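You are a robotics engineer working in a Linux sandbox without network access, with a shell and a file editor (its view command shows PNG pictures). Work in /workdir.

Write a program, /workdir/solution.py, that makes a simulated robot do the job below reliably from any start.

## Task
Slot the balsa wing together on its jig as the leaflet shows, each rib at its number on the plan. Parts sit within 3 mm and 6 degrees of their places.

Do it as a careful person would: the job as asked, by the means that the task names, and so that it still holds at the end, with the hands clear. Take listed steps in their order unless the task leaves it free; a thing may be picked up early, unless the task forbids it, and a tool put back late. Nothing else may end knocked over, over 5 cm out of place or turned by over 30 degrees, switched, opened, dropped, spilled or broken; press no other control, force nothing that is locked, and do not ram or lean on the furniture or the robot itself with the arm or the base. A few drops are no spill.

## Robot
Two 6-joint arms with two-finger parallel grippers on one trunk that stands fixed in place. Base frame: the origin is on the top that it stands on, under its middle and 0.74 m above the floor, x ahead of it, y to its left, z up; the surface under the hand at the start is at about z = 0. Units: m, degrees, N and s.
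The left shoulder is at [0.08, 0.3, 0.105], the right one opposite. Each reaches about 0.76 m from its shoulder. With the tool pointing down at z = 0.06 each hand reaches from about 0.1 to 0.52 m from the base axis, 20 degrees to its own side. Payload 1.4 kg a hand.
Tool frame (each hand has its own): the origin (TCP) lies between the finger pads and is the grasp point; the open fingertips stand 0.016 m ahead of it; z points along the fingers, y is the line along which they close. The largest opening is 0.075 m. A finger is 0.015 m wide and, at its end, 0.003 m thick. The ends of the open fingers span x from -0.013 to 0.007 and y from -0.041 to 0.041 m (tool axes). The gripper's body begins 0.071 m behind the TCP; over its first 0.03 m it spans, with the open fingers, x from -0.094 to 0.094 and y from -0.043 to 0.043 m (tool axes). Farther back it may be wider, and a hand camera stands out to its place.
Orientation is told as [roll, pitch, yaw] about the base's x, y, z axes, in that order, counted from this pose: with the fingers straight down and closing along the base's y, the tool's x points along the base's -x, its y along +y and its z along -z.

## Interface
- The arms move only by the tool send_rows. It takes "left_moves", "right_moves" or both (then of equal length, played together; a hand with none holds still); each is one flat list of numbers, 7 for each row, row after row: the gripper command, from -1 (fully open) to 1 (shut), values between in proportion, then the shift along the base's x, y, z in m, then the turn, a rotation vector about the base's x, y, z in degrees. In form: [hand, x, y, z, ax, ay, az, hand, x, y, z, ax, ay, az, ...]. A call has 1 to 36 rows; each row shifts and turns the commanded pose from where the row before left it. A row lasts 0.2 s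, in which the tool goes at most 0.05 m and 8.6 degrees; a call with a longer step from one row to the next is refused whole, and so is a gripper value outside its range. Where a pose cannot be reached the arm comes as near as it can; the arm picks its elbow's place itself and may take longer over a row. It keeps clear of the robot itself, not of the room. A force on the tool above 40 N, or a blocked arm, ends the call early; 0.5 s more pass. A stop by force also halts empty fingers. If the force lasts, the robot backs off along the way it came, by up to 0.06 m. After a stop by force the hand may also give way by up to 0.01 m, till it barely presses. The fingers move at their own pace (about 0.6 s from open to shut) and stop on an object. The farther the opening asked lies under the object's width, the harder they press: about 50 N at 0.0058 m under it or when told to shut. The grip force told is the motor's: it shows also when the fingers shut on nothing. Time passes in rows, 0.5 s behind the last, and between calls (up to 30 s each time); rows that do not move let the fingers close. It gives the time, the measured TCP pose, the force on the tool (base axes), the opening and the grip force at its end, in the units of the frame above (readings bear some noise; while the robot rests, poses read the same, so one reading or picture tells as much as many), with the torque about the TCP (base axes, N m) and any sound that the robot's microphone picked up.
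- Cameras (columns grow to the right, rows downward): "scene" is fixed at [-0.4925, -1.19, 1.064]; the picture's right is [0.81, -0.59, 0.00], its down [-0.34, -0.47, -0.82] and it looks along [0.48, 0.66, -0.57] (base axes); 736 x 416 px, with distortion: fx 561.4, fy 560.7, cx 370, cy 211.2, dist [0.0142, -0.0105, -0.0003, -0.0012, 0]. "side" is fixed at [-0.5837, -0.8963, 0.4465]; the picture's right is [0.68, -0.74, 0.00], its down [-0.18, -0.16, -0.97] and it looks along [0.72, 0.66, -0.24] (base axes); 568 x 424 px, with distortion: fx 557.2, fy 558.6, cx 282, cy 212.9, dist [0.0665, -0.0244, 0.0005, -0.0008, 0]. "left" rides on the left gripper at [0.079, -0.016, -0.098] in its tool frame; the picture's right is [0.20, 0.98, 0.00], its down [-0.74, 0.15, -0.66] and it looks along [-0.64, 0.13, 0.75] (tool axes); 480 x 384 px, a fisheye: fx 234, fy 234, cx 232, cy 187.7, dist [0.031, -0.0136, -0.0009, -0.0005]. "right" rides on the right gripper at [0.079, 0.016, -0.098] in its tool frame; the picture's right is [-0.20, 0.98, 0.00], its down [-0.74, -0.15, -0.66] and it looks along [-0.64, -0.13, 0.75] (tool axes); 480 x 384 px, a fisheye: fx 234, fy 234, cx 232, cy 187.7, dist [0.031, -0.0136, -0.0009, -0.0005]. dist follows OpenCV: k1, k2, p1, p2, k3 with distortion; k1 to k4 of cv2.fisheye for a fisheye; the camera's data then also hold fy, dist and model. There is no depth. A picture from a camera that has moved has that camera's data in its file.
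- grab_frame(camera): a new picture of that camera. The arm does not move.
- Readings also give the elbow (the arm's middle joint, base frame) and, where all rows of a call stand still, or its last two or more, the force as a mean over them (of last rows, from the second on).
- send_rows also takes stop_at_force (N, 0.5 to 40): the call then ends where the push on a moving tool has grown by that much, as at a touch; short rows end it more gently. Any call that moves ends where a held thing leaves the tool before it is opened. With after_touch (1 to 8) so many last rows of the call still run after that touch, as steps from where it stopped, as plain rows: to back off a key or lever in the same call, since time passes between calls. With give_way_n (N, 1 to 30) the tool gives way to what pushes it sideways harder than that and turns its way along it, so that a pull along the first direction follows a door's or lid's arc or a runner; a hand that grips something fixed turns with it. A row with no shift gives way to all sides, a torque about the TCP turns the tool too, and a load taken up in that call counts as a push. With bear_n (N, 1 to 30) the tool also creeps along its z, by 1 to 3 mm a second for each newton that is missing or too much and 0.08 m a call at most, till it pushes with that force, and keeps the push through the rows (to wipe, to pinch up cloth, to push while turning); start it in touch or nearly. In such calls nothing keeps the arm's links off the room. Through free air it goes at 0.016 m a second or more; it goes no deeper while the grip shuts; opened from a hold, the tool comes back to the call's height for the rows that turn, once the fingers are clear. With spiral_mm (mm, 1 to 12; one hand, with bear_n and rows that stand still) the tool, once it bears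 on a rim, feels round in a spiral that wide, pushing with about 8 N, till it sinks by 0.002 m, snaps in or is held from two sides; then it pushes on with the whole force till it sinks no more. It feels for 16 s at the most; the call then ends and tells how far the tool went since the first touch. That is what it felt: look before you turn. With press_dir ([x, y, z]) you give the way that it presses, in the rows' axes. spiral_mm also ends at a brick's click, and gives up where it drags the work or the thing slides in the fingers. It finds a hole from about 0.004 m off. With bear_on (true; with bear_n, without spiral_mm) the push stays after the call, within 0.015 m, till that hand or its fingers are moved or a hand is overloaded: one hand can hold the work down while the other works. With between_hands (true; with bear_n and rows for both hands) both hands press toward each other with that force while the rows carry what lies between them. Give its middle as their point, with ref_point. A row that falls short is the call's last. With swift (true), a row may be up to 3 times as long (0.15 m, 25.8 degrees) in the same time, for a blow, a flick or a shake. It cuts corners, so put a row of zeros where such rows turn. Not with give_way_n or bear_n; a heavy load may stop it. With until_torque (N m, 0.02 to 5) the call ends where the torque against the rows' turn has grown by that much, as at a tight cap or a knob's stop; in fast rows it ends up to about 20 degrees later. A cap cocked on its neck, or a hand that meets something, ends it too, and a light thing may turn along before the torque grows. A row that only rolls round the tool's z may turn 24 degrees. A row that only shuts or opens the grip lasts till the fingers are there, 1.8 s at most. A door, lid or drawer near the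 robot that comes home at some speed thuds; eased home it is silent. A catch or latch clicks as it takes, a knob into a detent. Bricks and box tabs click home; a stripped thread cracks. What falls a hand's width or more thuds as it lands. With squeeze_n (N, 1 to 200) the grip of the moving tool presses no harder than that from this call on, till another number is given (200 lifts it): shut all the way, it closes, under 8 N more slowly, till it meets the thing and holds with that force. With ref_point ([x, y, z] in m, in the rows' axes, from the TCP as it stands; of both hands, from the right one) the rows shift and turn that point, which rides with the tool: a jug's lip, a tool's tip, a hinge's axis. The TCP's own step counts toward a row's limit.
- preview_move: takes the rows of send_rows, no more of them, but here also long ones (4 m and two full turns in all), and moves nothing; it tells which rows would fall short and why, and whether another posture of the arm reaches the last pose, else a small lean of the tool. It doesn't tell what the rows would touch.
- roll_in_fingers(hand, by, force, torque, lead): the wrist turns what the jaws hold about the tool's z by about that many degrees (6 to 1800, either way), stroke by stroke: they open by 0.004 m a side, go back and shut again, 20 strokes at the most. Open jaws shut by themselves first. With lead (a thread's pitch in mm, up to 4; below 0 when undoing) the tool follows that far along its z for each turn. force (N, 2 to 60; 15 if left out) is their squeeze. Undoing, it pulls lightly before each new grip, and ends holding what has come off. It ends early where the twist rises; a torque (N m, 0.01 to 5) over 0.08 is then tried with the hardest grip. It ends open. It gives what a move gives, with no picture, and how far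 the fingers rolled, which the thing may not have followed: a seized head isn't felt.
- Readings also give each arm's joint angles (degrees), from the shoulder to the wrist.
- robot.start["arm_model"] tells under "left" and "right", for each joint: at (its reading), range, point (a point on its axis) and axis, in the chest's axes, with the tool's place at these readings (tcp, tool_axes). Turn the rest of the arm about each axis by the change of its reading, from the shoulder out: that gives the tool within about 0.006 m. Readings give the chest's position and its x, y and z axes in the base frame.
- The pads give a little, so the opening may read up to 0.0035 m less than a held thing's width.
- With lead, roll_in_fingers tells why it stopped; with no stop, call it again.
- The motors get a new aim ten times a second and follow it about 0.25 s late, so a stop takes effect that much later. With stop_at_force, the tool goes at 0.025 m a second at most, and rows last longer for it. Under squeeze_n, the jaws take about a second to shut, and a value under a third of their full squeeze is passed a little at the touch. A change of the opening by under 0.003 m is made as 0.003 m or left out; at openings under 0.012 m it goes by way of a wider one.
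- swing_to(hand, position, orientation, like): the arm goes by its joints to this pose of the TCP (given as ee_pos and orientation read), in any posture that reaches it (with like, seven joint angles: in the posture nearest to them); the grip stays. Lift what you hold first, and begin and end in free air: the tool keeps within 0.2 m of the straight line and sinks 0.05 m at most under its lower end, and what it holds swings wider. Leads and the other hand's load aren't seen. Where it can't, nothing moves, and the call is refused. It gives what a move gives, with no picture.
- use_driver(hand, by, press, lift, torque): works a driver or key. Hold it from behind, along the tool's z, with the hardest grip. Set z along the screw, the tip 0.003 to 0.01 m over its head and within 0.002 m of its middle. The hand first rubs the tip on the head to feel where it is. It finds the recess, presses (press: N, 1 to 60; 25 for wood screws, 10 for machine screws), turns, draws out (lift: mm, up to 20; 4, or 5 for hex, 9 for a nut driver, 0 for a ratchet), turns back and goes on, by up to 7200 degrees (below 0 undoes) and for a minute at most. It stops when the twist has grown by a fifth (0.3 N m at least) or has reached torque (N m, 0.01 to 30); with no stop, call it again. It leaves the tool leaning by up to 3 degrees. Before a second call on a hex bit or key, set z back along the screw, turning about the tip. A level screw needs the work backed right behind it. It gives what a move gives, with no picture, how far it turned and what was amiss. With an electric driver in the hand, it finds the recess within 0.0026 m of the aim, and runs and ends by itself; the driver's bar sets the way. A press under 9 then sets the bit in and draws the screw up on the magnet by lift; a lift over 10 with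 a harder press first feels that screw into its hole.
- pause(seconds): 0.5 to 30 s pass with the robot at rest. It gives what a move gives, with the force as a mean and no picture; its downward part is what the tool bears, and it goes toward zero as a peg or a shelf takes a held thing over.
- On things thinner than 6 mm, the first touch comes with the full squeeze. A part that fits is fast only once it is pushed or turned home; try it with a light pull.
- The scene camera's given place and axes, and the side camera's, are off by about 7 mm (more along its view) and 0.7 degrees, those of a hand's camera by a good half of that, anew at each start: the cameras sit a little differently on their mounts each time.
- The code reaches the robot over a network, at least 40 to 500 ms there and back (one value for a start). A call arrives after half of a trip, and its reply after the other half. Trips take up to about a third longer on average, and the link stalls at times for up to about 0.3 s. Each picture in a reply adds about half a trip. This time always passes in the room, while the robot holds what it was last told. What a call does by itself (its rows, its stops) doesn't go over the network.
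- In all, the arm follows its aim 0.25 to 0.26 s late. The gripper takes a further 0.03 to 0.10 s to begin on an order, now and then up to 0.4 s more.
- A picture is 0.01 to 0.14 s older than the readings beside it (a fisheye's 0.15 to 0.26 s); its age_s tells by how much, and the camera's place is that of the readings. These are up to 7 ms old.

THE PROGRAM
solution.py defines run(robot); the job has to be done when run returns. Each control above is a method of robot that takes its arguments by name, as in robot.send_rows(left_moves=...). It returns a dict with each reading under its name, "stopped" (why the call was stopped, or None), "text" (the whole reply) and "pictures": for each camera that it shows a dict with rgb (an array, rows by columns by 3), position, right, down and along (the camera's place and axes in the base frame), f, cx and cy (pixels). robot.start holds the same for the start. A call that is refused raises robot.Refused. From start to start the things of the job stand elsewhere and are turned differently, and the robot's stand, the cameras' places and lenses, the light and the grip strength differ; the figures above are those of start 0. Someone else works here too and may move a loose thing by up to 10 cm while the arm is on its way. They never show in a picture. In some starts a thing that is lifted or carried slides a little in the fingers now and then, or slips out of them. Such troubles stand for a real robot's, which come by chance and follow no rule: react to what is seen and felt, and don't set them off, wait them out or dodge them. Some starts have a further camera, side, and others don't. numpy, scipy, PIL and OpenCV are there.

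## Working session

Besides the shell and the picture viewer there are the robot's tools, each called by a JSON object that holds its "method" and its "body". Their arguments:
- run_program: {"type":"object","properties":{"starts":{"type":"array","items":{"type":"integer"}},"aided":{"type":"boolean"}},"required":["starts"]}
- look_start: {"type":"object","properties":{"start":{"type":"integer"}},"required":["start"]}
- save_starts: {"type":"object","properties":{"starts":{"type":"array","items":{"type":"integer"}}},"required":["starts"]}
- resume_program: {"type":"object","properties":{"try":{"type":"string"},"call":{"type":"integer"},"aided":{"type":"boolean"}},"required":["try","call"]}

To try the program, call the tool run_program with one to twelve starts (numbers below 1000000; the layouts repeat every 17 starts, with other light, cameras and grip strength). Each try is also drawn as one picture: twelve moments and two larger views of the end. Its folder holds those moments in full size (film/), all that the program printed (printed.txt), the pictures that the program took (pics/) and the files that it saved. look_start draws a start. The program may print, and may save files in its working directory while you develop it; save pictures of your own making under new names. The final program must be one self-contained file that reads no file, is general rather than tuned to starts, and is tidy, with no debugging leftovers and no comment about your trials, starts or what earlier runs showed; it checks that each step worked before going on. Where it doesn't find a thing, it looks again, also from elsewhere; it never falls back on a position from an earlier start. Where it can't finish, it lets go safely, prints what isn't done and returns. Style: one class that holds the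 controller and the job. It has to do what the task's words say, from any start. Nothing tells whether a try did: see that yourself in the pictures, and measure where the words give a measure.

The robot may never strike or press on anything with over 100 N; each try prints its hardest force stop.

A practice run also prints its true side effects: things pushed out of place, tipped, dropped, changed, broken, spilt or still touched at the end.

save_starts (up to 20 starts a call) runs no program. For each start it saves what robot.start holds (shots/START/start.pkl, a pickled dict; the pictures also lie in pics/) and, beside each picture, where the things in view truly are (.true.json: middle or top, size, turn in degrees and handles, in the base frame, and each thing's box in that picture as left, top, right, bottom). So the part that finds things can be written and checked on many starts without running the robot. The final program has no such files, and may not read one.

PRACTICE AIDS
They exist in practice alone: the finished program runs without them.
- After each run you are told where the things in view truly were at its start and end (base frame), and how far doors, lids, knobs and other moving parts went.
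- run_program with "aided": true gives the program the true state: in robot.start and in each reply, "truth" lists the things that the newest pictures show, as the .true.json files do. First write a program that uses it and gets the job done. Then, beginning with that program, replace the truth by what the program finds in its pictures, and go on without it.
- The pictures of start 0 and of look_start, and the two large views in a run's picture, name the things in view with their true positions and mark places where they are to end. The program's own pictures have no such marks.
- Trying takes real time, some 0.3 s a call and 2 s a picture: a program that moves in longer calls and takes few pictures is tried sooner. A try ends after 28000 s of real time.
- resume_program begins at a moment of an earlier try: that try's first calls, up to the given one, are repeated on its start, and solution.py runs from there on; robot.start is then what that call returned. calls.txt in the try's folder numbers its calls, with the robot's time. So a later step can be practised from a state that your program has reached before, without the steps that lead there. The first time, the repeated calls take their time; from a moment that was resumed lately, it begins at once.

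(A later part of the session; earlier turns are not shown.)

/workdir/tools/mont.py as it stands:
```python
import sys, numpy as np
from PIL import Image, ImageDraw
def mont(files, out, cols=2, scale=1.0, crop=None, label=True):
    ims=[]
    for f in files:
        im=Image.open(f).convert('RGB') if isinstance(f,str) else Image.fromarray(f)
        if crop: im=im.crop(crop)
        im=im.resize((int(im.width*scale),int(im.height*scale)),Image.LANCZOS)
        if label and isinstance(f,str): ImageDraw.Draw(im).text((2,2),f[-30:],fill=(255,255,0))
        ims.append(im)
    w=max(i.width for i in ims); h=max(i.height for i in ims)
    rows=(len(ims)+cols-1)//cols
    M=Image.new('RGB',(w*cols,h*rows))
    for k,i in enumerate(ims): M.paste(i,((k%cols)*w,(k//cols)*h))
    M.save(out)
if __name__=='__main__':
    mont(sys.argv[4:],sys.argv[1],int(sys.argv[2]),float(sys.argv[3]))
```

```bash
cd /workdir && sed -n 331,600p src/d_builder.py; cat dev/debug.py; cat tools/ov.py; cat mk
```

```text
        """Find the jig, by which all places are reckoned, and learn an arm's errors from looks at it."""
        arm = self.arms[hand]
        for x, y in ((0.26, 0.06), (0.24, -0.02), (0.26, 0.2), (0.34, 0.1), (0.2, 0.1), (0.3, 0.35)):
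            self.travel(hand, self.aside(hand, x, y, 0.12))
            view = self.snap(hand)
            trial = self.find_fixture("jig", [view])
            if trial:
                break
        else:
            raise RuntimeError("the jig isn't to be seen")
        fit, arm.clear = trial.fits[0], view.clear
        for floor in (doubt(6, 2), doubt(2, 0.6), doubt(0.7, 0.2)):
            frame, slopes = self.relate("jig", f"{hand} camera")
            self.absorb(slopes, fit.firmness, fit.firmness @ own_step(frame, fit.frame), floor)
        for *place, gap in ((0, 0.08, 0.07, 0, 20), (0.04, 0.04, 0.08, -45, 50), (0.04, 0.05, 0.11, -90, 20)):
            arm.gap = gap * MM
            self.travel(hand, self.where("jig") @ self.aside(hand, *place))
            self.look(hand)

    def number_ribs(self, view):
        """Tell the ribs in the rack apart by where their tails end."""
        reach = np.arange(60.0, 112.0, 0.5)
        line = np.c_[reach, 0 * reach, 0 * reach + 5] * MM
        wanted = np.array([np.tanh(rib_tail(number) + 0.5 - reach) for number in range(1, 10)])
        rack = inverse(view.camera) @ self.where("rib rack")
        pixels = np.array([project(view.lens, apply(rack @ slot, line)) for slot in RIB_SLOTS])
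        seen = (2 * resample(view.traits[..., 0], pixels) - 1) * lookup(view.clear, pixels)
        self.say('tails', (109.5 - (60 + (seen + 1).sum(1) / 4 - .5)) / 4.5, lookup(view.clear, pixels).mean(1).min())
        for name, slot in zip(RIBS, linear_sum_assignment(-wanted @ seen.T)[1]):
            self.believe(name, "rib rack", RIB_SLOTS[slot], part_doubt(self.parts[name], (1, 0.3, 0.2), (1, 0.1, 0.2)))

    def find_rack(self, rack, views):
        for attempt in range(1, 5):
            if self.find_fixture(rack, views):
                view = self.inspect(rack)
                if rack == "rib rack":
                    self.number_ribs(view)
                    self.track(view)
                absent = [name for name in RACKS[rack] if not self.shows(view, name)]
                found = len(absent) <= 0.6 * len(RACKS[rack])
                for name in absent if found else [rack, *RACKS[rack]]:
                    del self.things[name]
                if found:
                    return view
            views = [view for hand in HANDS for view in self.sweep(hand, attempt)]
        raise RuntimeError(f"the {rack} isn't to be seen")

    def spot(self, name, views):
        """Seek a part in the wood that the views show and no other part explains."""
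        part, grid = self.parts[name], self.coarse_grid
        self.things.pop(name, None)
        bed = cv2.morphologyEx(self.heights(), cv2.MORPH_CLOSE, np.ones((41, 41), np.uint8))
        chart = self.chart(views, self.height_at(bed, grid.places) + part.shape.middle[2])
        best, judges = None, []
        for frame in likely_places([(part.shape, np.eye(4))], *chart, grid, [0], 5):
            frame = shift(z=np.percentile(self.height_at(bed, apply(frame, part.shape.corners)), 70)) @ frame
            if not judges or norm(frame[:3, 3] - judges[0]) > 0.1:
                judges = frame[:3, 3], self.best_views(views, name, frame)
            frame = fit_wood(judges[1][:4], part.shape, frame, part_doubt(part, (20, 5, 6), (0.3, 3, 3)))
            trial = self.try_place(judges[1][:2], {name: np.eye(4)}, frame, part_doubt(part, (3, 1.5, 1.5), (1, 1, 1)))
            bare = np.concatenate([[1]] + [fit.bare for fit in trial.fits])
            trial.score = trial.size * (trial.match - 0.3) - bare.sum() / 10
            self.say('   cand', name, round(trial.score, 1), (trial.frame[:3, 3] * 1e3).round(), round(np.arctan2(frame[1, 0], frame[0, 0]) / DEG), round(trial.match, 2), round(trial.size), bare.sum(), len(bare))
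            if trial.match > 0.45 and bare.mean() < 0.05 and trial.size > 30 and (not best or trial.score > best.score):
                best = trial
        if best:
            self.believe(name, None, best.frame, part_doubt(part, (1.5, 1, 1), (1, 0.7, 0.7)))
        return bool(best)

    def find(self, name, views=()):
        """Seek a part in the views at hand and then all over the table, and make sure of it by a look of its own."""
        for attempt in range(5):
            if views and self.spot(name, views) and self.spot(name, [self.inspect(name), *views]):
                return
            views = [view for hand in HANDS for view in self.sweep(hand, attempt)]
        raise LookupError(f"the {name} isn't to be seen")

    def survey(self):
        views = []
        for hand in HANDS:
            self.calibrate(hand)
            views += self.sweep(hand)
        for rack in reversed(RACKS):
            views.append(self.find_rack(rack, views))
        for name in reversed(ORDER):
            if name not in self.things:
                self.find(name, views)

    # ---- choosing a grip

    def grip_costs(self, name, frames, heights, opening):
        """The cost of each hand and grip (the last two axes) for a part at each of these poses."""
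        part = self.parts[name]
        tools = (np.array(frames)[:, None] @ part.grips).reshape(-1, 4, 4)
        high = tools.copy()
        high[:, 2, 3] += np.repeat([HEADROOM - apply(frame, part.shape.corners)[:, 2].min() for frame in frames],
                                   len(part.grips))
        hull = np.vstack([shape.samples["point"][::2] + [0, side * (part.width + opening) / 2, 0]
                          for side, shape in self.fingers.items()])
        hull = np.vstack([hull[hull[:, 2] > -15 * MM], GRIPPER_BODY])
        points = hull @ np.swapaxes(tools[:, :3, :3], 1, 2) + tools[:, None, :3, 3]
        clash = (self.height_at(heights, points) - points[..., 2]).max(1).clip(0) / MM
        costs = np.array([self.effort(hand, tools) + self.effort(hand, high) + clash for hand in HANDS])
        return np.swapaxes(costs.reshape(2, len(frames), -1), 0, 1) + part.costs / 2

    def rests(self, name, heights):
        """Level, free places on the jig's board or just behind it where a part can be set down."""
        shape, jig = self.shapes[name], self.where("jig")
        near, found = cv2.dilate(heights, np.ones((21, 21), np.uint8)), []
        for x, y, yaw in product((-33, 20, 70, 175), range(-120, 121, 40), range(0, 360, 30)):
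            frame = jig @ shift(x * MM, y * MM) @ turn(yaw=yaw) @ shift(*-shape.middle[:2])
            level = self.height_at(heights, apply(frame, 0.4 * shape.corners + 0.6 * shape.middle)).min()
            points = apply(frame, shape.samples["point"])
            if self.height_at(near, points).max() < level + MM and apply(inverse(jig), points)[:, 0].max() < 0.23:
                found.append(shift(z=level) @ frame)
        return found

    def plan(self, name):
        """A hand and a grip for a part, and where to set it down if no grip takes it to its seat in one go."""
        part, heights = self.parts[name], self.heights(without=name)
        here = self.grip_costs(name, [self.where(name)], heights, OPENING)[0]
        there = self.grip_costs(name, [self.where("jig") @ part.seat @ part.way[-1]], heights, 0)[0]
        costs, rest = here + there, None
        if costs.min() > DETOUR:
            rests = self.rests(name, heights)
            between = self.grip_costs(name, rests, heights, OPENING)
            totals = (here + between).min((1, 2)) + (between + there).min((1, 2)) + DETOUR
            if totals.min() < costs.min():
                costs, rest = here + between[totals.argmin()], rests[totals.argmin()]
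        if costs.min() > 30:
            raise LookupError(f"no grip reaches the {name}")
        hand, grip = np.unravel_index(costs.argmin(), costs.shape)
        self.say('plan', name, HANDS[hand], 'grip', grip, round(costs.min(), 1), 'direct', round((here + there).min(), 1), None if rest is None else (rest[:3, 3] * 1e3, round(np.arctan2(rest[1, 0], rest[0, 0]) / DEG)))
        return HANDS[hand], part.grips[grip], rest

    # ---- handling a part

    def watch(self, hand, name):
        """Look, and make sure of a part; it may have slid in the fingers or been moved."""
        part = self.parts[name]
        held = self.things[name].parent == hand
        self.loosen(name, part_doubt(part, (0.5, 0.15, 0.3), (0.3, 0.4, 0.15)))
        view = self.look(hand)
        for share in (1, 3):
            if self.shows(view, name):
                return view
            self.loosen(name, share ** 2 * part_doubt(part, (3, 0.5 if held else 3, 1.5), (1, 3, 0.5 if held else 2)))
            self.track(self.track(view))
        if not self.shows(view, name):
            del self.things[name]
            raise RuntimeError(f"the {name} isn't where it was")
        return view

    def steer(self, hand, name, aim, points, tolerance):
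        """Settle, look and correct till these points of the tool lie close to where they would at aim()."""
        arm = self.arms[hand]
        for _ in range(6):
            tool = aim()
            self.settle(hand, tool)
            self.watch(hand, name)
            arm.trim += 0.7 * base_step(self.where(hand), tool).clip(-TRIM_STEP, TRIM_STEP)
            miss = apply(self.where(hand), points) - apply(aim(), points)
            self.say('   steer', mmdeg(base_step(tool, self.where(hand))), 'aim', mmdeg(base_step(tool, aim())), 'miss', abs(miss).max(0) / MM)
            if norm(miss * [1, 1, 0.4]).max() < tolerance:
                break

    def pick(self, hand, name, grip):
        arm, part, first = self.arms[hand], self.parts[name], self.where(name)
        arm.gap = part.width + OPENING
        self.travel(hand, first @ grip)
        self.watch(hand, name)
        if norm(apply(first, part.shape.corners) - apply(self.where(name), part.shape.corners)).max() > 8 * MM:
            raise RuntimeError(f"the {name} has moved")
        tips = np.array([[-0.02, 0, FINGERTIP], [0.02, 0, FINGERTIP]])
        above = shift(z=2 * part.shape.middle[2] - apply(grip, tips.mean(0))[2] + 7 * MM)
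        self.move(hand, above @ self.where(name) @ grip, rest=0)
        self.steer(hand, name, lambda: above @ self.where(name) @ grip, tips, 1.5 * MM)
        self.glide(hand, [above @ self.where(name) @ grip, self.where(name) @ grip], 2 * MM)
        self.watch(hand, name)
        self.say('   at grip', mmdeg(own_step(self.where(name) @ grip, self.where(hand))))
        frame = self.where(name, hand)
        arm.gap = 0
        self.send(hand, [], rest=6, squeeze_n=SQUEEZE)
        self.say('   gap', self.reading[hand + '_finger_gap'], self.reading[hand + '_finger_force'])
        across = frame[:3, part.across]
        frame = moved(np.eye(4), np.r_[0, 0, 0, np.cross(across, [0, np.sign(across[1]), 0])]) @ frame
        frame[1, 3] = 0
        self.believe(name, hand, frame, part_doubt(part, (1, 0.4, 1), (1, 1, 0.5)))
        tool = self.where(hand)
        self.move(hand, shift(z=15 * MM) @ tool, speed=0.12, rest=0)
        self.move(hand, self.raised(hand, tool), speed=0.5)
        self.watch(hand, name)
        self.say('   held', mmdeg(own_step(frame, self.things[name].frame)))

    def glide(self, hand, tools, pace):
        """Go slowly through poses with a slight shake, which keeps the joints and the part from sticking."""
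        path = [tools[0]]
        for start, end in zip(tools, tools[1:]):
            step = base_step(start, end)
            path += [moved(start, step * share) for share in np.linspace(0, 1, int(norm(step[:3]) / pace) + 2)[1:]]
        self.send(hand, self.commands_for(hand, path + path[-1:] * 4, np.r_[0.3, [0.55] * len(path), 0.4, 0.2, 0]))

    def misplacement(self, name, frame):
        """How far a part's corners lie from where they would at a pose: the most along each of that pose's axes."""
        corners = self.shapes[name].corners
        return abs(apply(inverse(frame) @ self.where(name), corners) - corners).max(0)

    def lower(self, hand, name, way, tolerance):
        """Bring a held part down along its way till it is seen to have arrived."""
        def tool_for(frame):
            return frame @ inverse(self.things[name].frame)

        self.travel(hand, tool_for(way[0]))
        self.watch(hand, name)
        for attempt in range(5):
            self.move(hand, tool_for(way[0]), speed=0.2, rest=0)
            points = apply(self.things[name].frame, self.shapes[name].corners)
            self.steer(hand, name, lambda: tool_for(way[0]), points, tolerance)
            self.glide(hand, [tool_for(frame) for frame in way[:-1] + [shift(z=-2 * MM) @ way[-1]]], 1.2 * MM)
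            self.loosen(name, part_doubt(self.parts[name], (1, 0.2, 1), (1, 1, 0.3)))
            self.watch(hand, name)
            self.say('   lowered', mmdeg(own_step(way[-1], self.where(name))), self.misplacement(name, way[-1]) / MM)
            if self.misplacement(name, way[-1])[2] < 1.5 * MM:
                return

    def release(self, hand, name):
        arm, part = self.arms[hand], self.parts[name]
        tool = self.where(hand)
        self.believe(name, "jig", self.where(name, "jig"), part_doubt(part, (1, 1, 1), (2, 0.5, 0.5)))
        arm.gap = part.width + 6 * MM
        self.send(hand, [], rest=3)
        self.move(hand, shift(z=20 * MM) @ tool, speed=0.12, rest=0)
        arm.gap = part.width + 20 * MM
        self.move(hand, self.raised(hand, tool))
        self.watch(hand, name)

    def seated(self, name):
        return norm(self.misplacement(name, self.where("jig") @ self.parts[name].seat)) < 2.2 * MM

    def fit(self, name):
        part = self.parts[name]
        for _ in range(4):
            if name not in self.things:
                self.find(name)
            self.say('state', name, mmdeg(own_step(self.where("jig") @ part.seat, self.where(name))))
            if self.seated(name):
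                return
            hand, grip, rest = self.plan(name)
            self.pick(hand, name, grip)
            if rest is None:
                self.lower(hand, name, [self.where("jig") @ part.seat @ frame for frame in part.way], 0.9 * MM)
            else:
                self.lower(hand, name, [shift(z=12 * MM) @ rest, rest], 3 * MM)
            self.release(hand, name)
        raise LookupError(f"the {name} doesn't go into its seat")

    def run(self):
        self.survey()
        for name in ORDER:
            self.fit(name)


def mmdeg(s): return np.asarray(s) / np.repeat([MM, DEG], 3)


def run(robot):
    WingBuilder(robot).run()
"""Development wrapper: logs, snapshots, truth comparison."""
import os; os.environ['OMP_NUM_THREADS']='1'; os.environ['OPENBLAS_NUM_THREADS']='1'
import sys,pickle,copy,time,traceback,glob
import numpy as np, cv2
cv2.setNumThreads(1)
try:
    from threadpoolctl import threadpool_limits; threadpool_limits(1)
except Exception: pass
import wing
from wing import *
np.set_printoptions(precision=2,suppress=True,linewidth=220,legacy='1.25')
STATIC=('robot','parts','shapes','fingers','fine_grid','coarse_grid','out','hull')
def mmdeg(s): return np.asarray(s)/np.repeat([MM,DEG],3)
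class Tap:
    def __init__(s,r): s.r=r; s.start=r.start; s.Refused=r.Refused; s.n=0; s.truth={}; s.f=open('log.pkl','wb'); s.note('start',{},r.start)
    def note(s,k,a,r):
        for t in r.get('truth') or []: s.truth[t['name']]=t
        r=dict(r)
        if k!='start' and r.get('pictures'): r['pictures']={c:{**p,'rgb':None} for c,p in r['pictures'].items()}
        s.dump(dict(kind=k,n=s.n,args=a,r=r))
    def dump(s,e): pickle.dump(e,s.f); s.f.flush()
    def __getattr__(s,k):
        def f(**a):
            s.n+=1; r=getattr(s.r,k)(**a); s.note(k,a,r); return r
        return f
def snapshot(b):
    d={k:v for k,v in b.__dict__.items() if k not in STATIC and k not in('arms','views')}
    d['reading']={k:v for k,v in d['reading'].items() if k!='pictures'}
    d['arms']={h:{k:v for k,v in a.__dict__.items() if k!='lens'} for h,a in b.arms.items()}
    d['blur']={h:getattr(a.lens,'blur',None) for h,a in b.arms.items()}
    return copy.deepcopy(d)
def restore(b,d):
    d=copy.deepcopy(d)
    for h,a in d.pop('arms').items(): b.arms[h].__dict__.update(a)
    for h,x in d.pop('blur').items():
        if x: b.arms[h].lens.blur=x
    b.__dict__.update(d)
def entries(run,start='*'):
    d=glob.glob(f'/workdir/runs/{run:03d}_start{start}')[0]; out=[]
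    with open(d+'/log.pkl','rb') as f:
        while True:
            try: e=pickle.load(f)
            except Exception: break
            e['dir']=d; out.append(e)
    files=sorted((f for f in glob.glob(d+'/pics/*.png') if not os.path.basename(f).startswith('000_')),key=lambda f:int(os.path.basename(f).split('_')[0]))
    g=[e for e in out if e['kind']=='grab_frame']
    for e,f in zip(g,files[len(files)-len(g):] if len(files)>=len(g) else files): e['file']=f
    return out
def withpic(e):
    r=dict(e['r'])
    if e['kind']=='grab_frame':
        c=e['args']['camera']; r['pictures']={c:{**r['pictures'][c],'rgb':cv2.imread(e['file'])[...,::-1].copy()}}
    return r
class Replay:
    Refused=ValueError
    def __init__(s,run,start='*'): s.E=entries(run,start); s.start=s.E[0]['r']; s.calls={e['n']:e for e in s.E if e['kind'] not in('start','snap')}; s.snaps={e['n']:e['d'] for e in s.E if e['kind']=='snap'}; s.n=0; s.truth={}
    def dump(s,e): pass
    def __getattr__(s,k):
        def f(**a):
            s.n+=1
            if s.n not in s.calls or s.calls[s.n]['kind']!=k: raise EOFError(f'replay diverged at {s.n} {k}')
            r=withpic(s.calls[s.n])
            for t in r.get('truth') or []: s.truth[t['name']]=t
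            return r
        return f
NUM='one two three four five six seven eight nine'.split()
TRUE={'main spar':'main spar','rear spar':'rear spar','trailing edge':'trailing edge strip','dowel':'leading edge dowel','top spar':'top spar','tip block':'wing tip block',**{f'rib {i+1}':f'number {n} rib' for i,n in enumerate(NUM)}}
def short(n): return ''.join(w[:2] for w in n.split())
class Dbg(WingBuilder):
    out=None
    def say(s,*a): print(f'[{s.robot.n}]',*a,file=s.out or sys.stdout,flush=True)
    def look(s,hand,*a,**k):
        s.robot.dump(dict(kind='snap',n=s.robot.n,d=snapshot(s)))
        v=super().look(hand,*a,**k)
        s.say('  look',hand[0],' '.join(f"{short(n)}:{f.match*100:.0f}/{f.size:.0f}"+(f"s{f.surprise:.0f}" if f.surprise>3 else '')+('' if f.good else '!') for n,f in v.fits.items() if f))
        return v
    def vs_truth(s,name):
        t=s.robot.truth.get(TRUE[name])
        if not t or name not in s.things: return None
        c=s.shapes[name].corners; return (apply(s.where(name),(c.min(0)+c.max(0))/2)-t['centre'])/MM
def overlay(b,v,rgb,k=2,trial=()):
    d=b.sketch(v,trial); L=cv2.resize(d.labels.astype(np.float32),None,fx=k/2,fy=k/2,interpolation=cv2.INTER_NEAREST)
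    im=cv2.resize(np.ascontiguousarray(rgb[:v.lens.rows]),None,fx=k,fy=k,interpolation=cv2.INTER_CUBIC)
    for n in d.placed:
        m=edge_marks(v,d,n,v.lens.inside if n in b.fingers else v.clear)
        if not m: continue
        T=d.placed[n][1]; off,q,_=edge_candidates(v,m,T,2); h=(q/(1+(off/.7)**2)**2).max(1)
        for p,x in zip(in_picture(v.lens,m,T)[0],h): cv2.circle(im,tuple(int(a) for a in((p+.5)*k-.5)*16),7*k,(0,255,0) if x>.5 else (255,255,0) if x>.15 else (255,0,0),-1,cv2.LINE_AA,4)
    return np.ascontiguousarray(im[::-1,::-1])
def go(robot,job=None,resume=None,cls=Dbg):
    t=time.process_time(); w=time.time()
    if resume:
        old=Replay(*resume[:2]); now=robot.start
        class P:
            start=old.start; Refused=robot.Refused
            def __getattr__(s,k): return getattr(robot,k)
        b=cls(Tap(P())); restore(b,old.snaps[resume[2]]); b.robot.n=resume[2]
    else: b=cls(Tap(robot))
    b.out=open('dbg.txt','w')
    try: (job or cls.run)(b)
    except Exception: traceback.print_exc(file=sys.stdout); traceback.print_exc(file=b.out)
    b.robot.dump(dict(kind='snap',n=b.robot.n,d=snapshot(b)))
    print('calls',b.robot.n,'sim',b.reading['time_s'],'cpu',round(time.process_time()-t),'wall',round(time.time()-w)); b.out.close()
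def at(run,start,n,R=None):
    """The builder just before the look that is call n, and that look."""
    R=R or Replay(run,start); b=Dbg(R); restore(b,R.snaps[n-1]); R.n=n-1; e=R.calls[n]; h=e['args']['camera']
    return b,h,withpic(e)['pictures'][h]['rgb']
import sys; sys.path[:0]=['/workdir/dev','/workdir/tools']
from debug import *
from mont import mont
# usage: ov.py run start scale raw|ov n n n
run,start,k=int(sys.argv[1]),sys.argv[2],int(sys.argv[3]); R=Replay(run,start); ims=[]
for n in map(int,sys.argv[5:]):
    b,h,rgb=at(run,start,n,R)
    if sys.argv[4]=='ov': v=b.look(h); im=overlay(b,v,rgb,k)
    else: im=cv2.resize(np.ascontiguousarray(rgb[263::-1,::-1]),None,fx=k,fy=k,interpolation=cv2.INTER_CUBIC)
    cv2.putText(im,str(n),(5,20),0,.7,(255,255,0),2); ims.append(im)
mont(ims,'/workdir/v/m.png',min(len(ims),{1:3,2:2}.get(k,1)))
#!/bin/sh
cd /workdir && cat src/[a-z]_*.py > dev/wing.py
```

```bash
cd /workdir && cat runs/010_start12/dbg.txt | cut -c1-220 | head -150
```

```text
[3] jig [(0.65, 409, array([275.,  -7.,  -3.])), (0.28, 418, array([350.,  -2.,  -4.])), (0.33, 350, array([354., -42.,  -5.]))]
[5]   look l le:71/94 ji:62/397
[7]   look l le:65/86 ji:75/337
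[9]   look l le:82/100 ji:78/169
[11]   look l le:71/81 ji:77/347
[13]   look l le:64/83 ji:64/243
[15]   look l le:74/80 ji:79/230
[17]   look l le:42/78
[20] jig [(0.78, 353, array([273.,   2.,   5.])), (0.39, 308, array([348.,   6.,   8.])), (0.77, 353, array([273.,   2.,   5.]))]
[22]   look r ri:67/96 ji:65/344
[24]   look r ri:65/83 ji:76/342
[26]   look r ri:81/95 ji:75/189
[28]   look r ri:71/78 ji:72/456
[30]   look r ri:72/82 ji:73/203
[32]   look r ri:75/80 ji:79/218
[34]   look r ri:61/77
[34] rib rack [(0.27, 505, array([ 382., -323.,    1.])), (0.47, 443, array([ 380., -286.,   -0.])), (0.4, 476, array([ 348., -289.,   -1.]))]
[36]   look r ri:71/77 rira:54/356 ji:68/35 ri1:57/88 ri2:42/111 ri3:58/113 ri4:41/106 ri5:62/106 ri6:34/98! ri7:28/84! ri8:19/58! ri9:23/57!
[36] tails [3.58 6.64 2.68 5.95 4.62 2.35 9.63 4.7  7.73] 0.38461538461538464
[36]    shows rib 1 0.52 0 1615
[36]    shows rib 2 0.61 0 1621
[36]    shows rib 3 0.31 0 1184
[36]    shows rib 4 0.62 0 819
[36]    shows rib 5 0.62 2 1542
[36]    shows rib 6 0.38 1 864
[36]    shows rib 7 0.65 0 1187
[36]    shows rib 8 0.33 0 1115
[36]    shows rib 9 0.62 1 1399
[36] stick rack [(0.58, 1126, array([364., 232.,   0.])), (0.58, 1126, array([364., 232.,   0.])), (0.41, 1078, array([403., 235.,   0.]))]
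[39]   look l le:67/80 stra:51/327 masp:65/262 resp:70/250 tred:19/31! do:58/161 tosp:81/244
[39]    shows main spar 0.65 0 3511
[39]    shows rear spar 0.7 0 2757
[39]    shows trailing edge 0.19 0 807
[39]    shows dowel 0.58 0 3122
[39]    shows top spar 0.81 0 2625
[39]    cand tip block 29.2 [461. -30.  -0.] 85 0.58 105 1 2191
[39]    cand tip block -20.6 [466.  20.  -1.] -96 0.19 89 105 2170
[39]    cand tip block -35.9 [480. 396.  -0.] -176 0.21 158 211 3561
[39]    cand tip block -88.2 [425. 393.   1.] 3 0.05 125 566 3918
[39]    cand tip block -43.5 [468. 395.   2.] -175 0.2 168 268 3974
[42]   look r ri:69/79 ji:66/232 stra:84/2! masp:36/20! tibl:69/116
[42]    cand tip block 52.4 [461. -30.   1.] 85 0.57 191 1 5364
[42]    cand tip block -49.7 [468.  36. -10.] -97 0.1 147 209 4359
[42]    cand tip block -35.9 [480. 396.  -0.] -176 0.21 158 211 3561
[42]    cand tip block -88.2 [425. 393.   1.] 3 0.05 125 566 3918
[42]    cand tip block -43.5 [468. 395.   2.] -175 0.2 168 268 3974
[42]    cand rib 8 26.6 [ 446. -279.    7.] -83 0.45 180 2 2371
[42]    cand rib 8 -26.3 [ 453. -316.   -2.] 95 0.11 121 37 1660
[42]    cand rib 8 -32.1 [ 481. -311.    5.] 94 0.11 159 23 2191
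[42]    cand rib 8 -1.7 [ 478. -277.    9.] -83 0.29 175 1 2315
[42]    cand rib 8 -19.5 [ 525. -309.   -4.] 95 0.12 80 53 998
[45]   look l le:75/79 ji:78/398 stra:41/128 masp:66/117 resp:46/114 tibl:52/35 do:71/44
[47]   look l le:73/80 stra:49/54 ji:64/254 masp:80/125 resp:40/33 tibl:63/62
[49]   look l le:70/81 stra:47/301 ji:82/208 masp:71/237 resp:64/221 do:64/150 tosp:80/179
[51]   look l le:48/80 stra:36/262! masp:65/154 resp:62/146 do:64/59 tosp:68/84
[54]   look r ri:69/79 ji:74/441 rira:47/290 stra:38/69! masp:79/101 resp:46/85 ri1:28/20! ri2:44/31 ri4:59/25 ri5:45/22 ri7:52/29 ri9:48/27 tibl:58/72
[56]   look r ri:74/81 ji:73/197 tibl:68/70
[58]   look r ri:75/79 rira:48/346 ji:80/209 ri1:64/80 ri2:59/46 ri4:51/43 ri5:57/61 ri7:60/44 ri9:52/45 tibl:51/34
[60]   look r ri:62/76 rira:48/363 ri1:57/114 ri2:68/88 ri5:66/101 ri9:66/85
[60]    cand rib 8 36.3 [ 446. -279.    6.] -82 0.53 160 1 1880
[60]    cand rib 8 -18.8 [ 448. -315.    1.] 96 0.17 126 28 1559
[60]    cand rib 8 5.7 [ 481. -276.    5.] -79 0.35 109 2 1367
[60]    cand rib 8 -19.0 [ 484. -314.    1.] 98 0.14 106 17 1423
[60]    cand rib 8 -15.4 [ 526. -308.   -6.] 98 0.11 61 37 750
[62]   look r ri:61/77 rira:42/323 ji:81/114 ri1:59/131 ri2:56/98 ri4:56/71 ri5:63/119 ri7:50/85 ri8:61/84 ri9:56/101
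[62]    cand rib 8 -9.2 [ 449. -315.    5.] 95 0.26 169 26 2091
[62]    cand rib 8 -3.8 [ 483. -322.    4.] 94 0.28 145 6 1576
[62]    cand rib 8 52.7 [ 446. -279.    6.] -85 0.6 177 1 2104
[62]    cand rib 8 19.2 [ 480. -288.    6.] -85 0.42 158 2 1704
[62]    cand rib 8 15.1 [ 514. -284.    3.] -86 0.45 103 3 1474
[62]    cand rib 6 -32.8 [ 482. -321.    5.] 93 0.1 152 20 2298
[62]    cand rib 6 6.6 [ 478. -277.    8.] -84 0.34 187 1 2540
[62]    cand rib 6 -21.2 [ 522. -306.   -7.] 94 0.09 77 52 859
[62]    cand rib 6 31.8 [ 513. -274.    6.] -83 0.5 156 1 2236
[62]    cand rib 6 -33.2 [714. 264.  15.] -87 0.0 110 1 1082
[64]   look r ri:77/79 rira:55/331 ji:80/188 ri1:51/82 ri2:62/78 ri4:50/51 ri5:52/60 ri6:63/111 ri7:58/72 ri8:62/102 ri9:58/73 tibl:50/16
[64]    cand rib 6 -28.9 [ 482. -321.    5.] 94 0.14 178 9 2781
[64]    cand rib 6 41.7 [ 478. -277.    8.] -85 0.49 219 1 3123
[64]    cand rib 6 -8.8 [ 527. -309.  -13.] 93 0.17 61 7 474
[64]    cand rib 6 40.4 [ 516. -273.    1.] -84 0.57 147 1 2132
[64]    cand rib 6 41.6 [ 478. -277.    8.] -85 0.49 220 1 3126
[64]    cand rib 3 10.0 [ 512. -273.    6.] -81 0.42 159 91 2313
[64]    cand rib 3 -49.7 [ 521. -308.    1.] 95 0.09 125 238 1773
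[64]    cand rib 3 -34.0 [708. 232.  23.] 91 0.0 113 1 1155
[64]    cand rib 3 -32.9 [709. 280.  18.] -91 0.0 109 1 1162
[64]    cand rib 3 -33.2 [710. 278.  17.] -90 0.0 110 1 1180
[67]   look l le:74/79 ji:77/392 stra:42/126 masp:65/115 resp:48/114 tibl:51/33 do:70/45
[69]   look l le:72/80 stra:49/55 ji:65/257 masp:82/124 resp:44/40 tibl:62/64
[71]   look l le:71/81 stra:46/301 ji:82/214 masp:70/242 resp:64/223 do:65/151 tosp:81/173
[73]   look l le:48/78 stra:37/248! masp:66/153 resp:62/144 do:56/66 tosp:74/85
[76]   look r ri:71/77 ji:72/444 rira:51/269 stra:40/71 masp:80/101 resp:43/83 ri1:29/23! ri2:40/32 ri4:56/26 ri5:48/24 ri7:49/29 ri9:49/27 tibl:57/71
[78]   look r ri:76/81 ji:73/196 tibl:64/65
[80]   look r ri:75/79 rira:57/303 ji:79/210 ri1:65/79 ri2:62/45 ri4:50/43 ri5:58/61 ri6:50/103 ri7:58/42 ri8:61/96 ri9:55/43 tibl:54/33
[82]   look r ri:65/78 rira:51/330 ri1:58/115 ri2:70/90 ri5:66/102 ri6:30/51! ri8:39/68 ri9:64/85
[82]    cand rib 3 12.3 [ 513. -274.    4.] -82 0.49 95 55 1445
[82]    cand rib 3 -46.1 [ 523. -314.   -0.] 95 0.08 92 263 1273
[82]    cand rib 3 -9.9 [ 558. -563.    0.] 148 0.02 25 29 180
[82]    cand rib 3 -9.5 [ 512. -536.    7.] -32 0.0 27 13 195
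[82]    cand rib 3 -19.5 [715. 279.  13.] 90 0.0 65 1 635
[84]   look r ri:73/81 rira:53/372 ji:81/180 ri1:56/82 ri2:61/83 ri3:51/99 ri4:51/54 ri5:54/63 ri6:52/113 ri7:58/82 ri8:59/101 ri9:58/78 tibl:52/14
[84]    cand rib 3 20.9 [ 515. -273.    1.] -85 0.5 168 128 2421
[84]    cand rib 3 -46.5 [ 519. -310.   -1.] 93 0.24 161 372 2223
[84]    cand rib 3 -74.9 [ 520. -316.    2.] 93 0.1 174 408 2587
[84]    cand rib 3 -8.9 [ 558. -565.   -0.] 148 0.0 25 14 196
[84]    cand rib 3 -9.5 [ 512. -536.    7.] -32 0.0 27 13 195
[87]   look l le:59/81 ji:78/307 stra:47/109 masp:65/128 resp:45/99 tibl:64/67 do:67/31 tosp:67/60
[89]   look l le:74/83 stra:50/42 ji:63/261 masp:81/116 tibl:64/47
[91]   look l le:76/81 stra:40/283 ji:78/290 masp:75/248 resp:64/215 do:53/97 tosp:62/95
[93]   look l le:49/78 stra:33/225! masp:68/142 resp:62/152 do:69/59 tosp:79/113
[96]   look r ri:63/80 ji:82/286 rira:52/224 stra:59/10 masp:66/12 ri2:46/34 ri4:60/30 ri5:48/7! ri7:51/33 ri9:46/29 tibl:61/36
[98]   look r ri:69/82 ji:73/203 tibl:66/57
[100]   look r ri:69/81 rira:54/200 ji:78/201 ri1:59/43 ri2:60/6! ri5:66/26 ri6:47/81s3 ri8:53/70 ri9:72/13 tibl:63/61
[102]   look r ri:62/77 rira:48/328 ri1:51/108 ri2:62/89 ri5:62/100 ri6:30/42! ri7:42/17 ri8:44/57 ri9:63/81
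[102]    cand rib 3 8.8 [ 512. -274.    5.] -85 0.45 92 53 1328
[102]    cand rib 3 -43.4 [ 516. -319.    6.] 93 0.11 106 227 1455
[102]    cand rib 3 -52.4 [716. 245.  19.] 92 0.0 76 298 930
[102]    cand rib 3 -48.9 [710. 311.  18.] -88 0.0 73 269 911
[102]    cand rib 3 -5.5 [437. 397.  -1.] 0 0.18 45 1 143
[104]   look r ri:74/82 rira:57/345 ji:79/183 ri1:58/83 ri2:60/81 ri3:51/101 ri4:54/54 ri5:50/62 ri6:50/114 ri7:57/79 ri8:61/100 ri9:55/75 tibl:47/18
[104]    cand rib 3 26.0 [ 513. -274.    4.] -85 0.52 166 102 2646
[104]    cand rib 3 -61.0 [ 519. -319.    3.] 93 0.13 159 341 2585
[104]    cand rib 3 -51.6 [714. 251.  17.] 91 0.0 75 292 922
[104]    cand rib 3 -47.7 [708. 314.  17.] -88 0.0 73 259 907
[104]    cand rib 3 -33.2 [ 522. -319.   -2.] 92 0.12 96 157 1201
[104]    cand trailing edge 84.8 [357. 382.  12.] 95 0.57 310 1 6659
[104]    cand trailing edge 68.5 [351. 381.  12.] -85 0.52 311 1 6675
[104]    cand trailing edge 85.1 [357. 382.  12.] 95 0.57 310 1 6655
[104]    cand trailing edge 69.2 [351. 381.  12.] -85 0.52 311 1 6668
[104]    cand trailing edge 68.3 [351. 381.  12.] -85 0.52 311 1 6676
[107]   look l le:67/78 stra:57/107 tred:60/299 tosp:62/41
[107]    cand trailing edge 156.0 [357. 382.  12.] 95 0.61 503 1 15188
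[107]    cand trailing edge 133.8 [351. 381.  11.] -85 0.57 498 11 15152
[107]    cand trailing edge 134.0 [351. 381.  11.] -85 0.57 498 11 15156
[107]    cand trailing edge 156.5 [357. 382.  12.] 95 0.61 503 1 15181
[107]    cand trailing edge 156.2 [357. 382.  12.] 95 0.61 503 1 15181
[107] state main spar [106.87 232.03   0.04   0.15  -0.11  90.05]
[107] plan main spar left grip 4 0.0 direct 0.0 None
[109]   look l le:24/95! stra:32/172! ji:58/141 masp:76/179 resp:53/118 tred:52/180 tibl:62/43 do:45/88 tosp:68/144
[109]    shows main spar 0.76 0 2357
[112]   look l le:26/89! stra:35/141! ji:62/143 masp:75/167 resp:55/114 tred:49/153 tibl:61/35 do:63/81 tosp:67/138
[112]    shows main spar 0.75 0 2816
[112]    steer [ 0.18 -2.43 -3.24  0.05 -0.1  -0.15] aim [ 0.13  0.04 -0.08 -0.04 -0.07  0.04] miss [0.07 2.51 3.17]
[114]   look l le:27/91! stra:35/145! ji:64/142 masp:71/164 resp:52/110 tred:51/160 tibl:61/35 do:56/84 tosp:69/138
[114]    shows main spar 0.71 0 2677
[114]    steer [-0.03 -0.48 -1.03  0.05  0.08 -0.05] aim [ 0.1   0.01 -0.15 -0.01  0.05  0.04] miss [0.14 0.5  0.89]
[116]   look l le:24/94! stra:34/122! ji:64/155 masp:64/157 resp:53/110 tred:47/139 tibl:65/24 do:62/78 tosp:69/132
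[116]    shows main spar 0.64 1 3120
[116]    at grip [ 1.37  0.14 -1.41  0.03  0.33  0.01]
[117]    gap 0.0042 22.0
[120]   look l stra:34/156! ji:61/136 masp:78/75 resp:62/126 tred:52/190 tibl:64/45 do:46/93 tosp:67/157
```

```bash
cd /workdir && cat runs/010_start12/dbg.txt | tail -n +150 | grep -v "  look" | cut -c1-200 | head -150; grep -c . runs/010_start12/dbg.txt
```

```text
[120]    shows main spar 0.78 0 2073
[120]    held [0.16 0.32 0.11 1.25 0.04 0.23]
[122]    shows main spar 0.76 0 1897
[125]    shows main spar 0.65 0 1956
[125]    steer [-1.68  1.64 -0.68  0.07  0.12  0.04] aim [-0.12 -0.1   0.08 -0.92 -0.54 -0.07] miss [2.18 2.12 3.63]
[127]    shows main spar 0.67 0 1903
[127]    steer [-0.58  0.62 -0.04 -0.03  0.16  0.11] aim [ 0.06  0.2   0.14 -0.25  0.73 -0.04] miss [1.02 0.54 0.7 ]
[129]    shows main spar 0.74 0 1900
[129]    steer [ 0.21 -1.03  1.1  -0.26 -0.02 -0.01] aim [ 0.07 -0.09 -0.12 -0.27  0.08 -0.1 ] miss [0.44 0.96 1.25]
[131]    shows main spar 0.76 0 1886
[131]    steer [-0.16 -0.29 -0.09 -0.07  0.01  0.08] aim [ 0.1   0.04 -0.03 -0.37  0.3  -0.02] miss [0.53 0.29 0.85]
[133]    shows main spar 0.68 0 1999
[133]    lowered [-1.89  1.12  4.96  1.34  0.49 -0.34] [2.93 1.19 8.91]
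[136]    shows main spar 0.68 0 1962
[136]    steer [ 0.06  0.06  0.07  0.06 -0.02  0.05] aim [ 0.07 -0.08 -0.1   0.06  0.33 -0.19] miss [0.78 0.2  0.27]
[138]    shows main spar 0.7 0 2069
[138]    lowered [-1.79  1.04  5.21  0.48  0.32 -0.36] [2.89 1.06 6.63]
[141]    shows main spar 0.55 0 2118
[141]    steer [-1.36  1.1  -1.03  0.17  0.15 -0.21] aim [-0.07 -0.13  0.04 -0.23 -0.8  -0.17] miss [1.74 1.39 2.4 ]
[143]    shows main spar 0.66 0 2039
[143]    steer [-0.27 -0.94  1.27 -0.3  -0.06  0.14] aim [ 0.08  0.04  0.15  0.06  0.83 -0.12] miss [1.09 1.2  2.32]
[145]    shows main spar 0.7 0 1996
[145]    steer [-0.26 -0.4  -0.06  0.06 -0.07  0.03] aim [ 0.1   0.02 -0.02 -0.03  0.53 -0.1 ] miss [0.7  0.44 0.19]
[147]    shows main spar 0.69 0 2126
[147]    lowered [-1.04  1.17  5.47  0.29  0.91 -0.09] [1.33 1.18 6.37]
[150]    shows main spar 0.67 0 2047
[150]    steer [-0.75  1.69 -1.83  0.42  0.24  0.07] aim [ 0.14  0.03  0.25  0.09  0.85 -0.05] miss [1.23 1.8  2.87]
[152]    shows main spar 0.72 0 2067
[152]    steer [ 0.86  0.25  0.58 -0.01 -0.11 -0.16] aim [-0.01  0.1  -0.09 -0.17 -0.09  0.05] miss [1.57 0.26 1.2 ]
[154]    shows main spar 0.72 0 2087
[154]    steer [ 0.46 -1.36  1.7  -0.32 -0.26 -0.14] aim [-0.01 -0.   -0.05 -0.12 -0.07  0.09] miss [1.3  1.48 2.33]
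[156]    shows main spar 0.71 0 2096
[156]    steer [ 0.76 -0.66  0.42 -0.18 -0.02  0.07] aim [-0.02  0.06 -0.01 -0.13 -0.07  0.01] miss [0.94 0.76 0.56]
[158]    shows main spar 0.7 0 2089
[158]    steer [ 0.12 -0.87 -0.4  -0.05 -0.08  0.11] aim [ 0.   -0.02 -0.03 -0.14  0.13 -0.02] miss [0.52 0.88 0.57]
[160]    shows main spar 0.69 0 2095
[160]    steer [ 0.57  0.29 -0.16 -0.01  0.12  0.04] aim [-0.   -0.02 -0.03 -0.11 -0.07 -0.06] miss [0.83 0.37 0.46]
[162]    shows main spar 0.66 0 2176
[162]    lowered [-1.82  0.75  5.25  0.34  0.36 -0.31] [2.76 0.76 6.27]
[165]    shows main spar 0.7 0 2094
[165]    steer [-0.62  0.07 -0.32 -0.05 -0.12 -0.22] aim [ 0.15 -0.06 -0.08  0.4   0.68 -0.15] miss [0.86 0.11 1.94]
[167]    shows main spar 0.71 0 2077
[167]    steer [-0.46  0.9  -1.07  0.21  0.14  0.04] aim [ 0.08  0.04  0.02 -0.12  0.29  0.04] miss [0.53 0.98 1.95]
[169]    shows main spar 0.72 0 2084
[169]    steer [ 0.02  0.26 -0.28  0.04  0.07  0.04] aim [-0.04 -0.02 -0.01 -0.07 -0.1  -0.03] miss [0.21 0.35 0.6 ]
[171]    shows main spar 0.68 0 2182
[171]    lowered [-1.29  0.76  5.62  0.19  0.58 -0.14] [1.74 0.76 6.18]
[175]    shows main spar 0.57 0 2487
[175] state main spar [-1.44  0.71  6.67 -1.08  5.62 -0.43]
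[175] plan main spar right grip 13 0.0 direct 0.0 None
[178]    shows main spar 0.64 0 2388
[181]    shows main spar 0.49 0 2692
[181]    steer [-2.24 -2.69 -1.85  0.24 -0.02  0.02] aim [ 0.06 -1.08 -0.38  0.4   0.03 -0.  ] miss [2.29 1.66 1.52]
[183]    shows main spar 0.62 0 2530
[183]    steer [-0.69 -1.45  0.16  0.02 -0.04  0.07] aim [ 0.07 -0.38 -0.22  0.22  0.05  0.01] miss [0.76 1.14 0.45]
[185]    shows main spar 0.49 8 3060
[185]    at grip [ 1.6   1.34 -1.67  0.08  0.23 -0.05]
[186]    gap 0.0046 20.9
[189]    shows main spar 0.71 0 2130
[189]    held [ 0.24 -0.07 -0.45 -0.85  0.28 -0.16]
[191]    shows main spar 0.57 0 2124
[194]    shows main spar 0.62 0 2125
[194]    steer [-2.11 -1.43 -0.79 -0.24  0.28 -0.02] aim [-0.05 -0.05  0.04  0.22  0.01  0.08] miss [2.43 1.58 2.27]
[196]    shows main spar 0.61 0 2130
[196]    steer [-0.19  0.86  0.55  0.12 -0.16 -0.08] aim [-0.02 -0.05 -0.01  0.19  0.19  0.05] miss [0.46 0.95 0.83]
[198]    shows main spar 0.58 0 2100
[198]    steer [-0.06 -0.63 -0.63 -0.19  0.06 -0.08] aim [-0.01 -0.    0.12  0.01  0.21  0.01] miss [0.3  0.73 1.47]
[200]    shows main spar 0.64 0 2133
[200]    steer [ 0.19  0.58 -0.01  0.04 -0.18  0.14] aim [-0.02  0.07 -0.11  0.34 -0.15  0.06] miss [0.42 0.49 0.91]
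[202]    shows main spar 0.48 0 2122
[202]    lowered [ 0.07 -1.93  3.42 -0.21 -0.16  0.1 ] [0.38 1.93 4.08]
[205]    shows main spar 0.6 0 2165
[205]    steer [ 1.16  0.74 -0.21  0.01  0.11  0.01] aim [-0.02  0.05 -0.15  0.35 -0.26  0.13] miss [1.51 0.68 1.09]
[207]    shows main spar 0.61 0 2142
[207]    steer [ 0.   -0.37 -0.18 -0.04 -0.03 -0.09] aim [-0.04 -0.04  0.06 -0.15  0.11  0.03] miss [0.49 0.34 0.5 ]
[209]    shows main spar 0.5 0 2132
[209]    lowered [ 0.09 -2.44  3.61 -0.55 -0.66  0.04] [0.21 2.45 5.31]
[212]    shows main spar 0.51 0 2212
[212]    steer [-0.89 -0.82 -1.65 -0.36  0.29 -0.09] aim [-0.11  0.11 -0.12  0.57 -0.99  0.09] miss [1.76 1.33 4.36]
[214]    shows main spar 0.61 0 2203
[214]    steer [ 0.55  1.    0.43  0.33 -0.11  0.05] aim [-0.06 -0.27  0.33 -0.19  0.17 -0.01] miss [0.89 1.5  1.76]
[216]    shows main spar 0.59 0 2158
[216]    steer [-0.18 -1.9  -0.01 -0.29  0.09 -0.07] aim [ 0.   -0.    0.03 -0.3   0.35  0.02] miss [0.38 1.92 0.09]
[218]    shows main spar 0.6 0 2141
[218]    steer [-0.76  1.26  0.4   0.28 -0.09  0.06] aim [ 0.04 -0.   -0.03  0.01  0.33 -0.  ] miss [0.97 1.38 1.25]
[220]    shows main spar 0.6 0 2166
[220]    steer [ 0.76  1.1   0.9   0.15 -0.24 -0.06] aim [-0.03  0.03 -0.06  0.18 -0.3   0.03] miss [1.06 1.1  1.05]
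[222]    shows main spar 0.59 0 2156
[222]    steer [ 0.2  -0.67 -0.03 -0.05  0.05  0.04] aim [-0.    0.12 -0.08 -0.03  0.08  0.04] miss [0.23 0.8  0.12]
[224]    shows main spar 0.63 0 2178
[224]    lowered [-0.29 -0.84 -0.21 -0.73  0.45 -0.13] [0.69 0.86 2.36]
[227]    shows main spar 0.57 0 2214
[227]    steer [ 0.08  1.74 -0.42  0.   -0.05 -0.03] aim [-0.05 -0.01 -0.01 -0.3   0.05 -0.06] miss [0.25 1.87 1.19]
[229]    shows main spar 0.56 0 2176
[229]    steer [-0.13  0.05 -0.8  -0.14  0.09 -0.01] aim [ 0.05 -0.03  0.04 -0.03  0.35 -0.02] miss [0.18 0.07 1.28]
[231]    shows main spar 0.58 0 2150
[231]    lowered [ 0.49 -2.82  3.58 -0.28 -0.64 -0.06] [0.67 2.83 4.46]
[234]    shows main spar 0.63 0 2195
[234]    steer [ 0.74  0.61 -0.28 -0.04 -0.01 -0.05] aim [-0.04  0.17 -0.22  0.28 -0.4   0.01] miss [0.95 0.42 1.06]
[236]    shows main spar 0.61 0 2189
[236]    steer [ 0.13 -0.48 -0.62  0.05  0.01  0.01] aim [-0.02 -0.01  0.05 -0.09  0.    0.  ] miss [0.16 0.46 1.02]
[238]    shows main spar 0.62 0 2246
[238]    lowered [-0.29 -0.93 -0.1  -0.74  0.7  -0.12] [0.65 0.95 2.29]
[242]    shows main spar 0.66 0 2088
[242] state main spar [-0.47 -0.99  0.66 -0.51  1.18 -0.  ]
[242] plan main spar right grip 13 0.0 direct 0.0 None
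[244]    shows main spar 0.66 0 1707
[247]    shows main spar 0.6 0 2415
[247]    steer [ 0.4   1.06 -0.5   0.35 -0.07  0.01] aim [ 0.02  0.44 -0.34 -0.02  0.02 -0.05] miss [0.43 0.72 0.28]
[249]    shows main spar 0.56 0 3009
[249]    at grip [ 0.89  1.14 -0.94 -0.37  0.65  0.12]
[250]    gap 0.0042 22.2
[253]    shows main spar 0.66 0 2122
[253]    held [ 0.16 -0.34 -0.91 -1.31 -0.1   0.2 ]
[255]    shows main spar 0.68 0 2157
[258]    shows main spar 0.58 0 2145
[258]    steer [-0.48  0.26  0.05 -0.07  0.03  0.07] aim [-0.02  0.09 -0.04 -0.04  0.22  0.09] miss [0.49 0.17 0.24]
[260]    shows main spar 0.58 0 2095
[260]    lowered [ 0.43 -1.78  3.28 -0.34 -0.74 -0.03] [0.53 1.78 4.36]
[263]    shows main spar 0.62 0 2117
[263]    steer [-0.51 -0.21  0.5  -0.16  0.   -0.1 ] aim [ 0.01  0.08 -0.21  0.2  -0.15  0.06] miss [1.02 0.47 1.64]
[265]    shows main spar 0.65 0 2121
[265]    steer [ 0.32  0.04 -0.9   0.02  0.03 -0.07] aim [-0.01 -0.03 -0.07  0.18 -0.08  0.09] miss [0.85 0.1  1.33]
[267]    shows main spar 0.64 0 2115
[267]    steer [-0.02 -0.93 -0.76 -0.09  0.03 -0.04] aim [-0.04 -0.06  0.13  0.    0.1   0.06] miss [0.37 0.93 1.21]
[269]    shows main spar 0.65 0 2126
[269]    steer [ 0.08  0.65  1.31  0.19 -0.11  0.08] aim [-0.06  0.01  0.08  0.02 -0.29  0.01] miss [0.3  0.73 1.84]
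[271]    shows main spar 0.63 0 2110
[271]    steer [-0.6  -0.24 -0.32  0.03  0.11  0.02] aim [ 0.07  0.02 -0.08 -0.11  0.21 -0.06] miss [0.94 0.28 0.58]
[273]    shows main spar 0.65 0 2126
[273]    steer [ 0.13  0.31  0.68  0.12 -0.09 -0.07] aim [-0.03 -0.08  0.08  0.27 -0.12  0.07] miss [0.59 0.42 1.01]
[275]    shows main spar 0.6 0 2245
[275]    lowered [-0.22 -0.58 -0.39 -1.    1.3  -0.15] [0.64 0.61 3.38]
[278]    shows main spar 0.55 0 2184
[278]    steer [-0.73 -0.24 -0.66 -0.14  0.15  0.  ] aim [ 0.08 -0.24  0.18 -0.45  0.89 -0.06] miss [0.91 0.12 1.54]
[280]    shows main spar 0.57 0 2196
[280]    steer [ 1.15  0.83  0.66  0.17 -0.17 -0.01] aim [ 0.03  0.03  0.01  0.13  0.04 -0.03] miss [1.26 0.82 0.74]
[282]    shows main spar 0.59 0 2171
[282]    steer [ 0.06 -1.26 -0.32 -0.07  0.04 -0.09] aim [ 0.03  0.09  0.01 -0.1   0.23 -0.01] miss [0.34 1.36 0.38]
[284]    shows main spar 0.58 0 2143
[284]    steer [-0.56 -0.04 -0.72 -0.24  0.07 -0.01] aim [ 0.05 -0.09  0.02 -0.15  0.31 -0.05] miss [0.69 0.06 1.11]
[286]    shows main spar 0.55 0 2326
[286]    lowered [-0.18 -0.76 -0.1  -0.84  2.03 -0.11] [0.62 0.78 2.66]
[289]    shows main spar 0.55 0 2254
[289]    steer [-0.18  1.37  0.65  0.24  0.1   0.17] aim [ 0.17 -0.13  0.21 -0.29  1.06 -0.1 ] miss [1.1  1.76 2.02]
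[291]    shows main spar 0.58 0 2249
[291]    steer [ 0.39 -0.52 -0.22 -0.1  -0.16 -0.03] aim [ 0.02 -0.04  0.05 -0.06  0.29 -0.02] miss [0.59 0.5  0.54]
[293]    shows main spar 0.59 0 2171
[293]    lowered [ 0.46 -2.16  3.81 -0.21 -1.07 -0.03] [0.54 2.16 4.51]
[296]    shows main spar 0.6 0 2167
454
```

```bash
cd /workdir && python tools/ov.py 10 12 2 ov 36 39 112 120
```

```text
[36]   look r ri:71/77 rira:54/356 ji:68/35 ri1:57/88 ri2:42/111 ri3:58/113 ri4:41/106 ri5:62/106 ri6:34/98! ri7:28/84! ri8:19/58! ri9:23/57!
[39]   look l le:67/80 stra:51/327 masp:65/262 resp:70/250 tred:19/31! do:58/161 tosp:81/244
[112]   look l le:26/89! stra:35/141! ji:62/143 masp:75/167 resp:55/114 tred:49/153 tibl:61/35 do:63/81 tosp:67/138
[120]   look l stra:34/156! ji:61/136 masp:78/75 resp:62/126 tred:52/190 tibl:64/45 do:46/93 tosp:67/157
```

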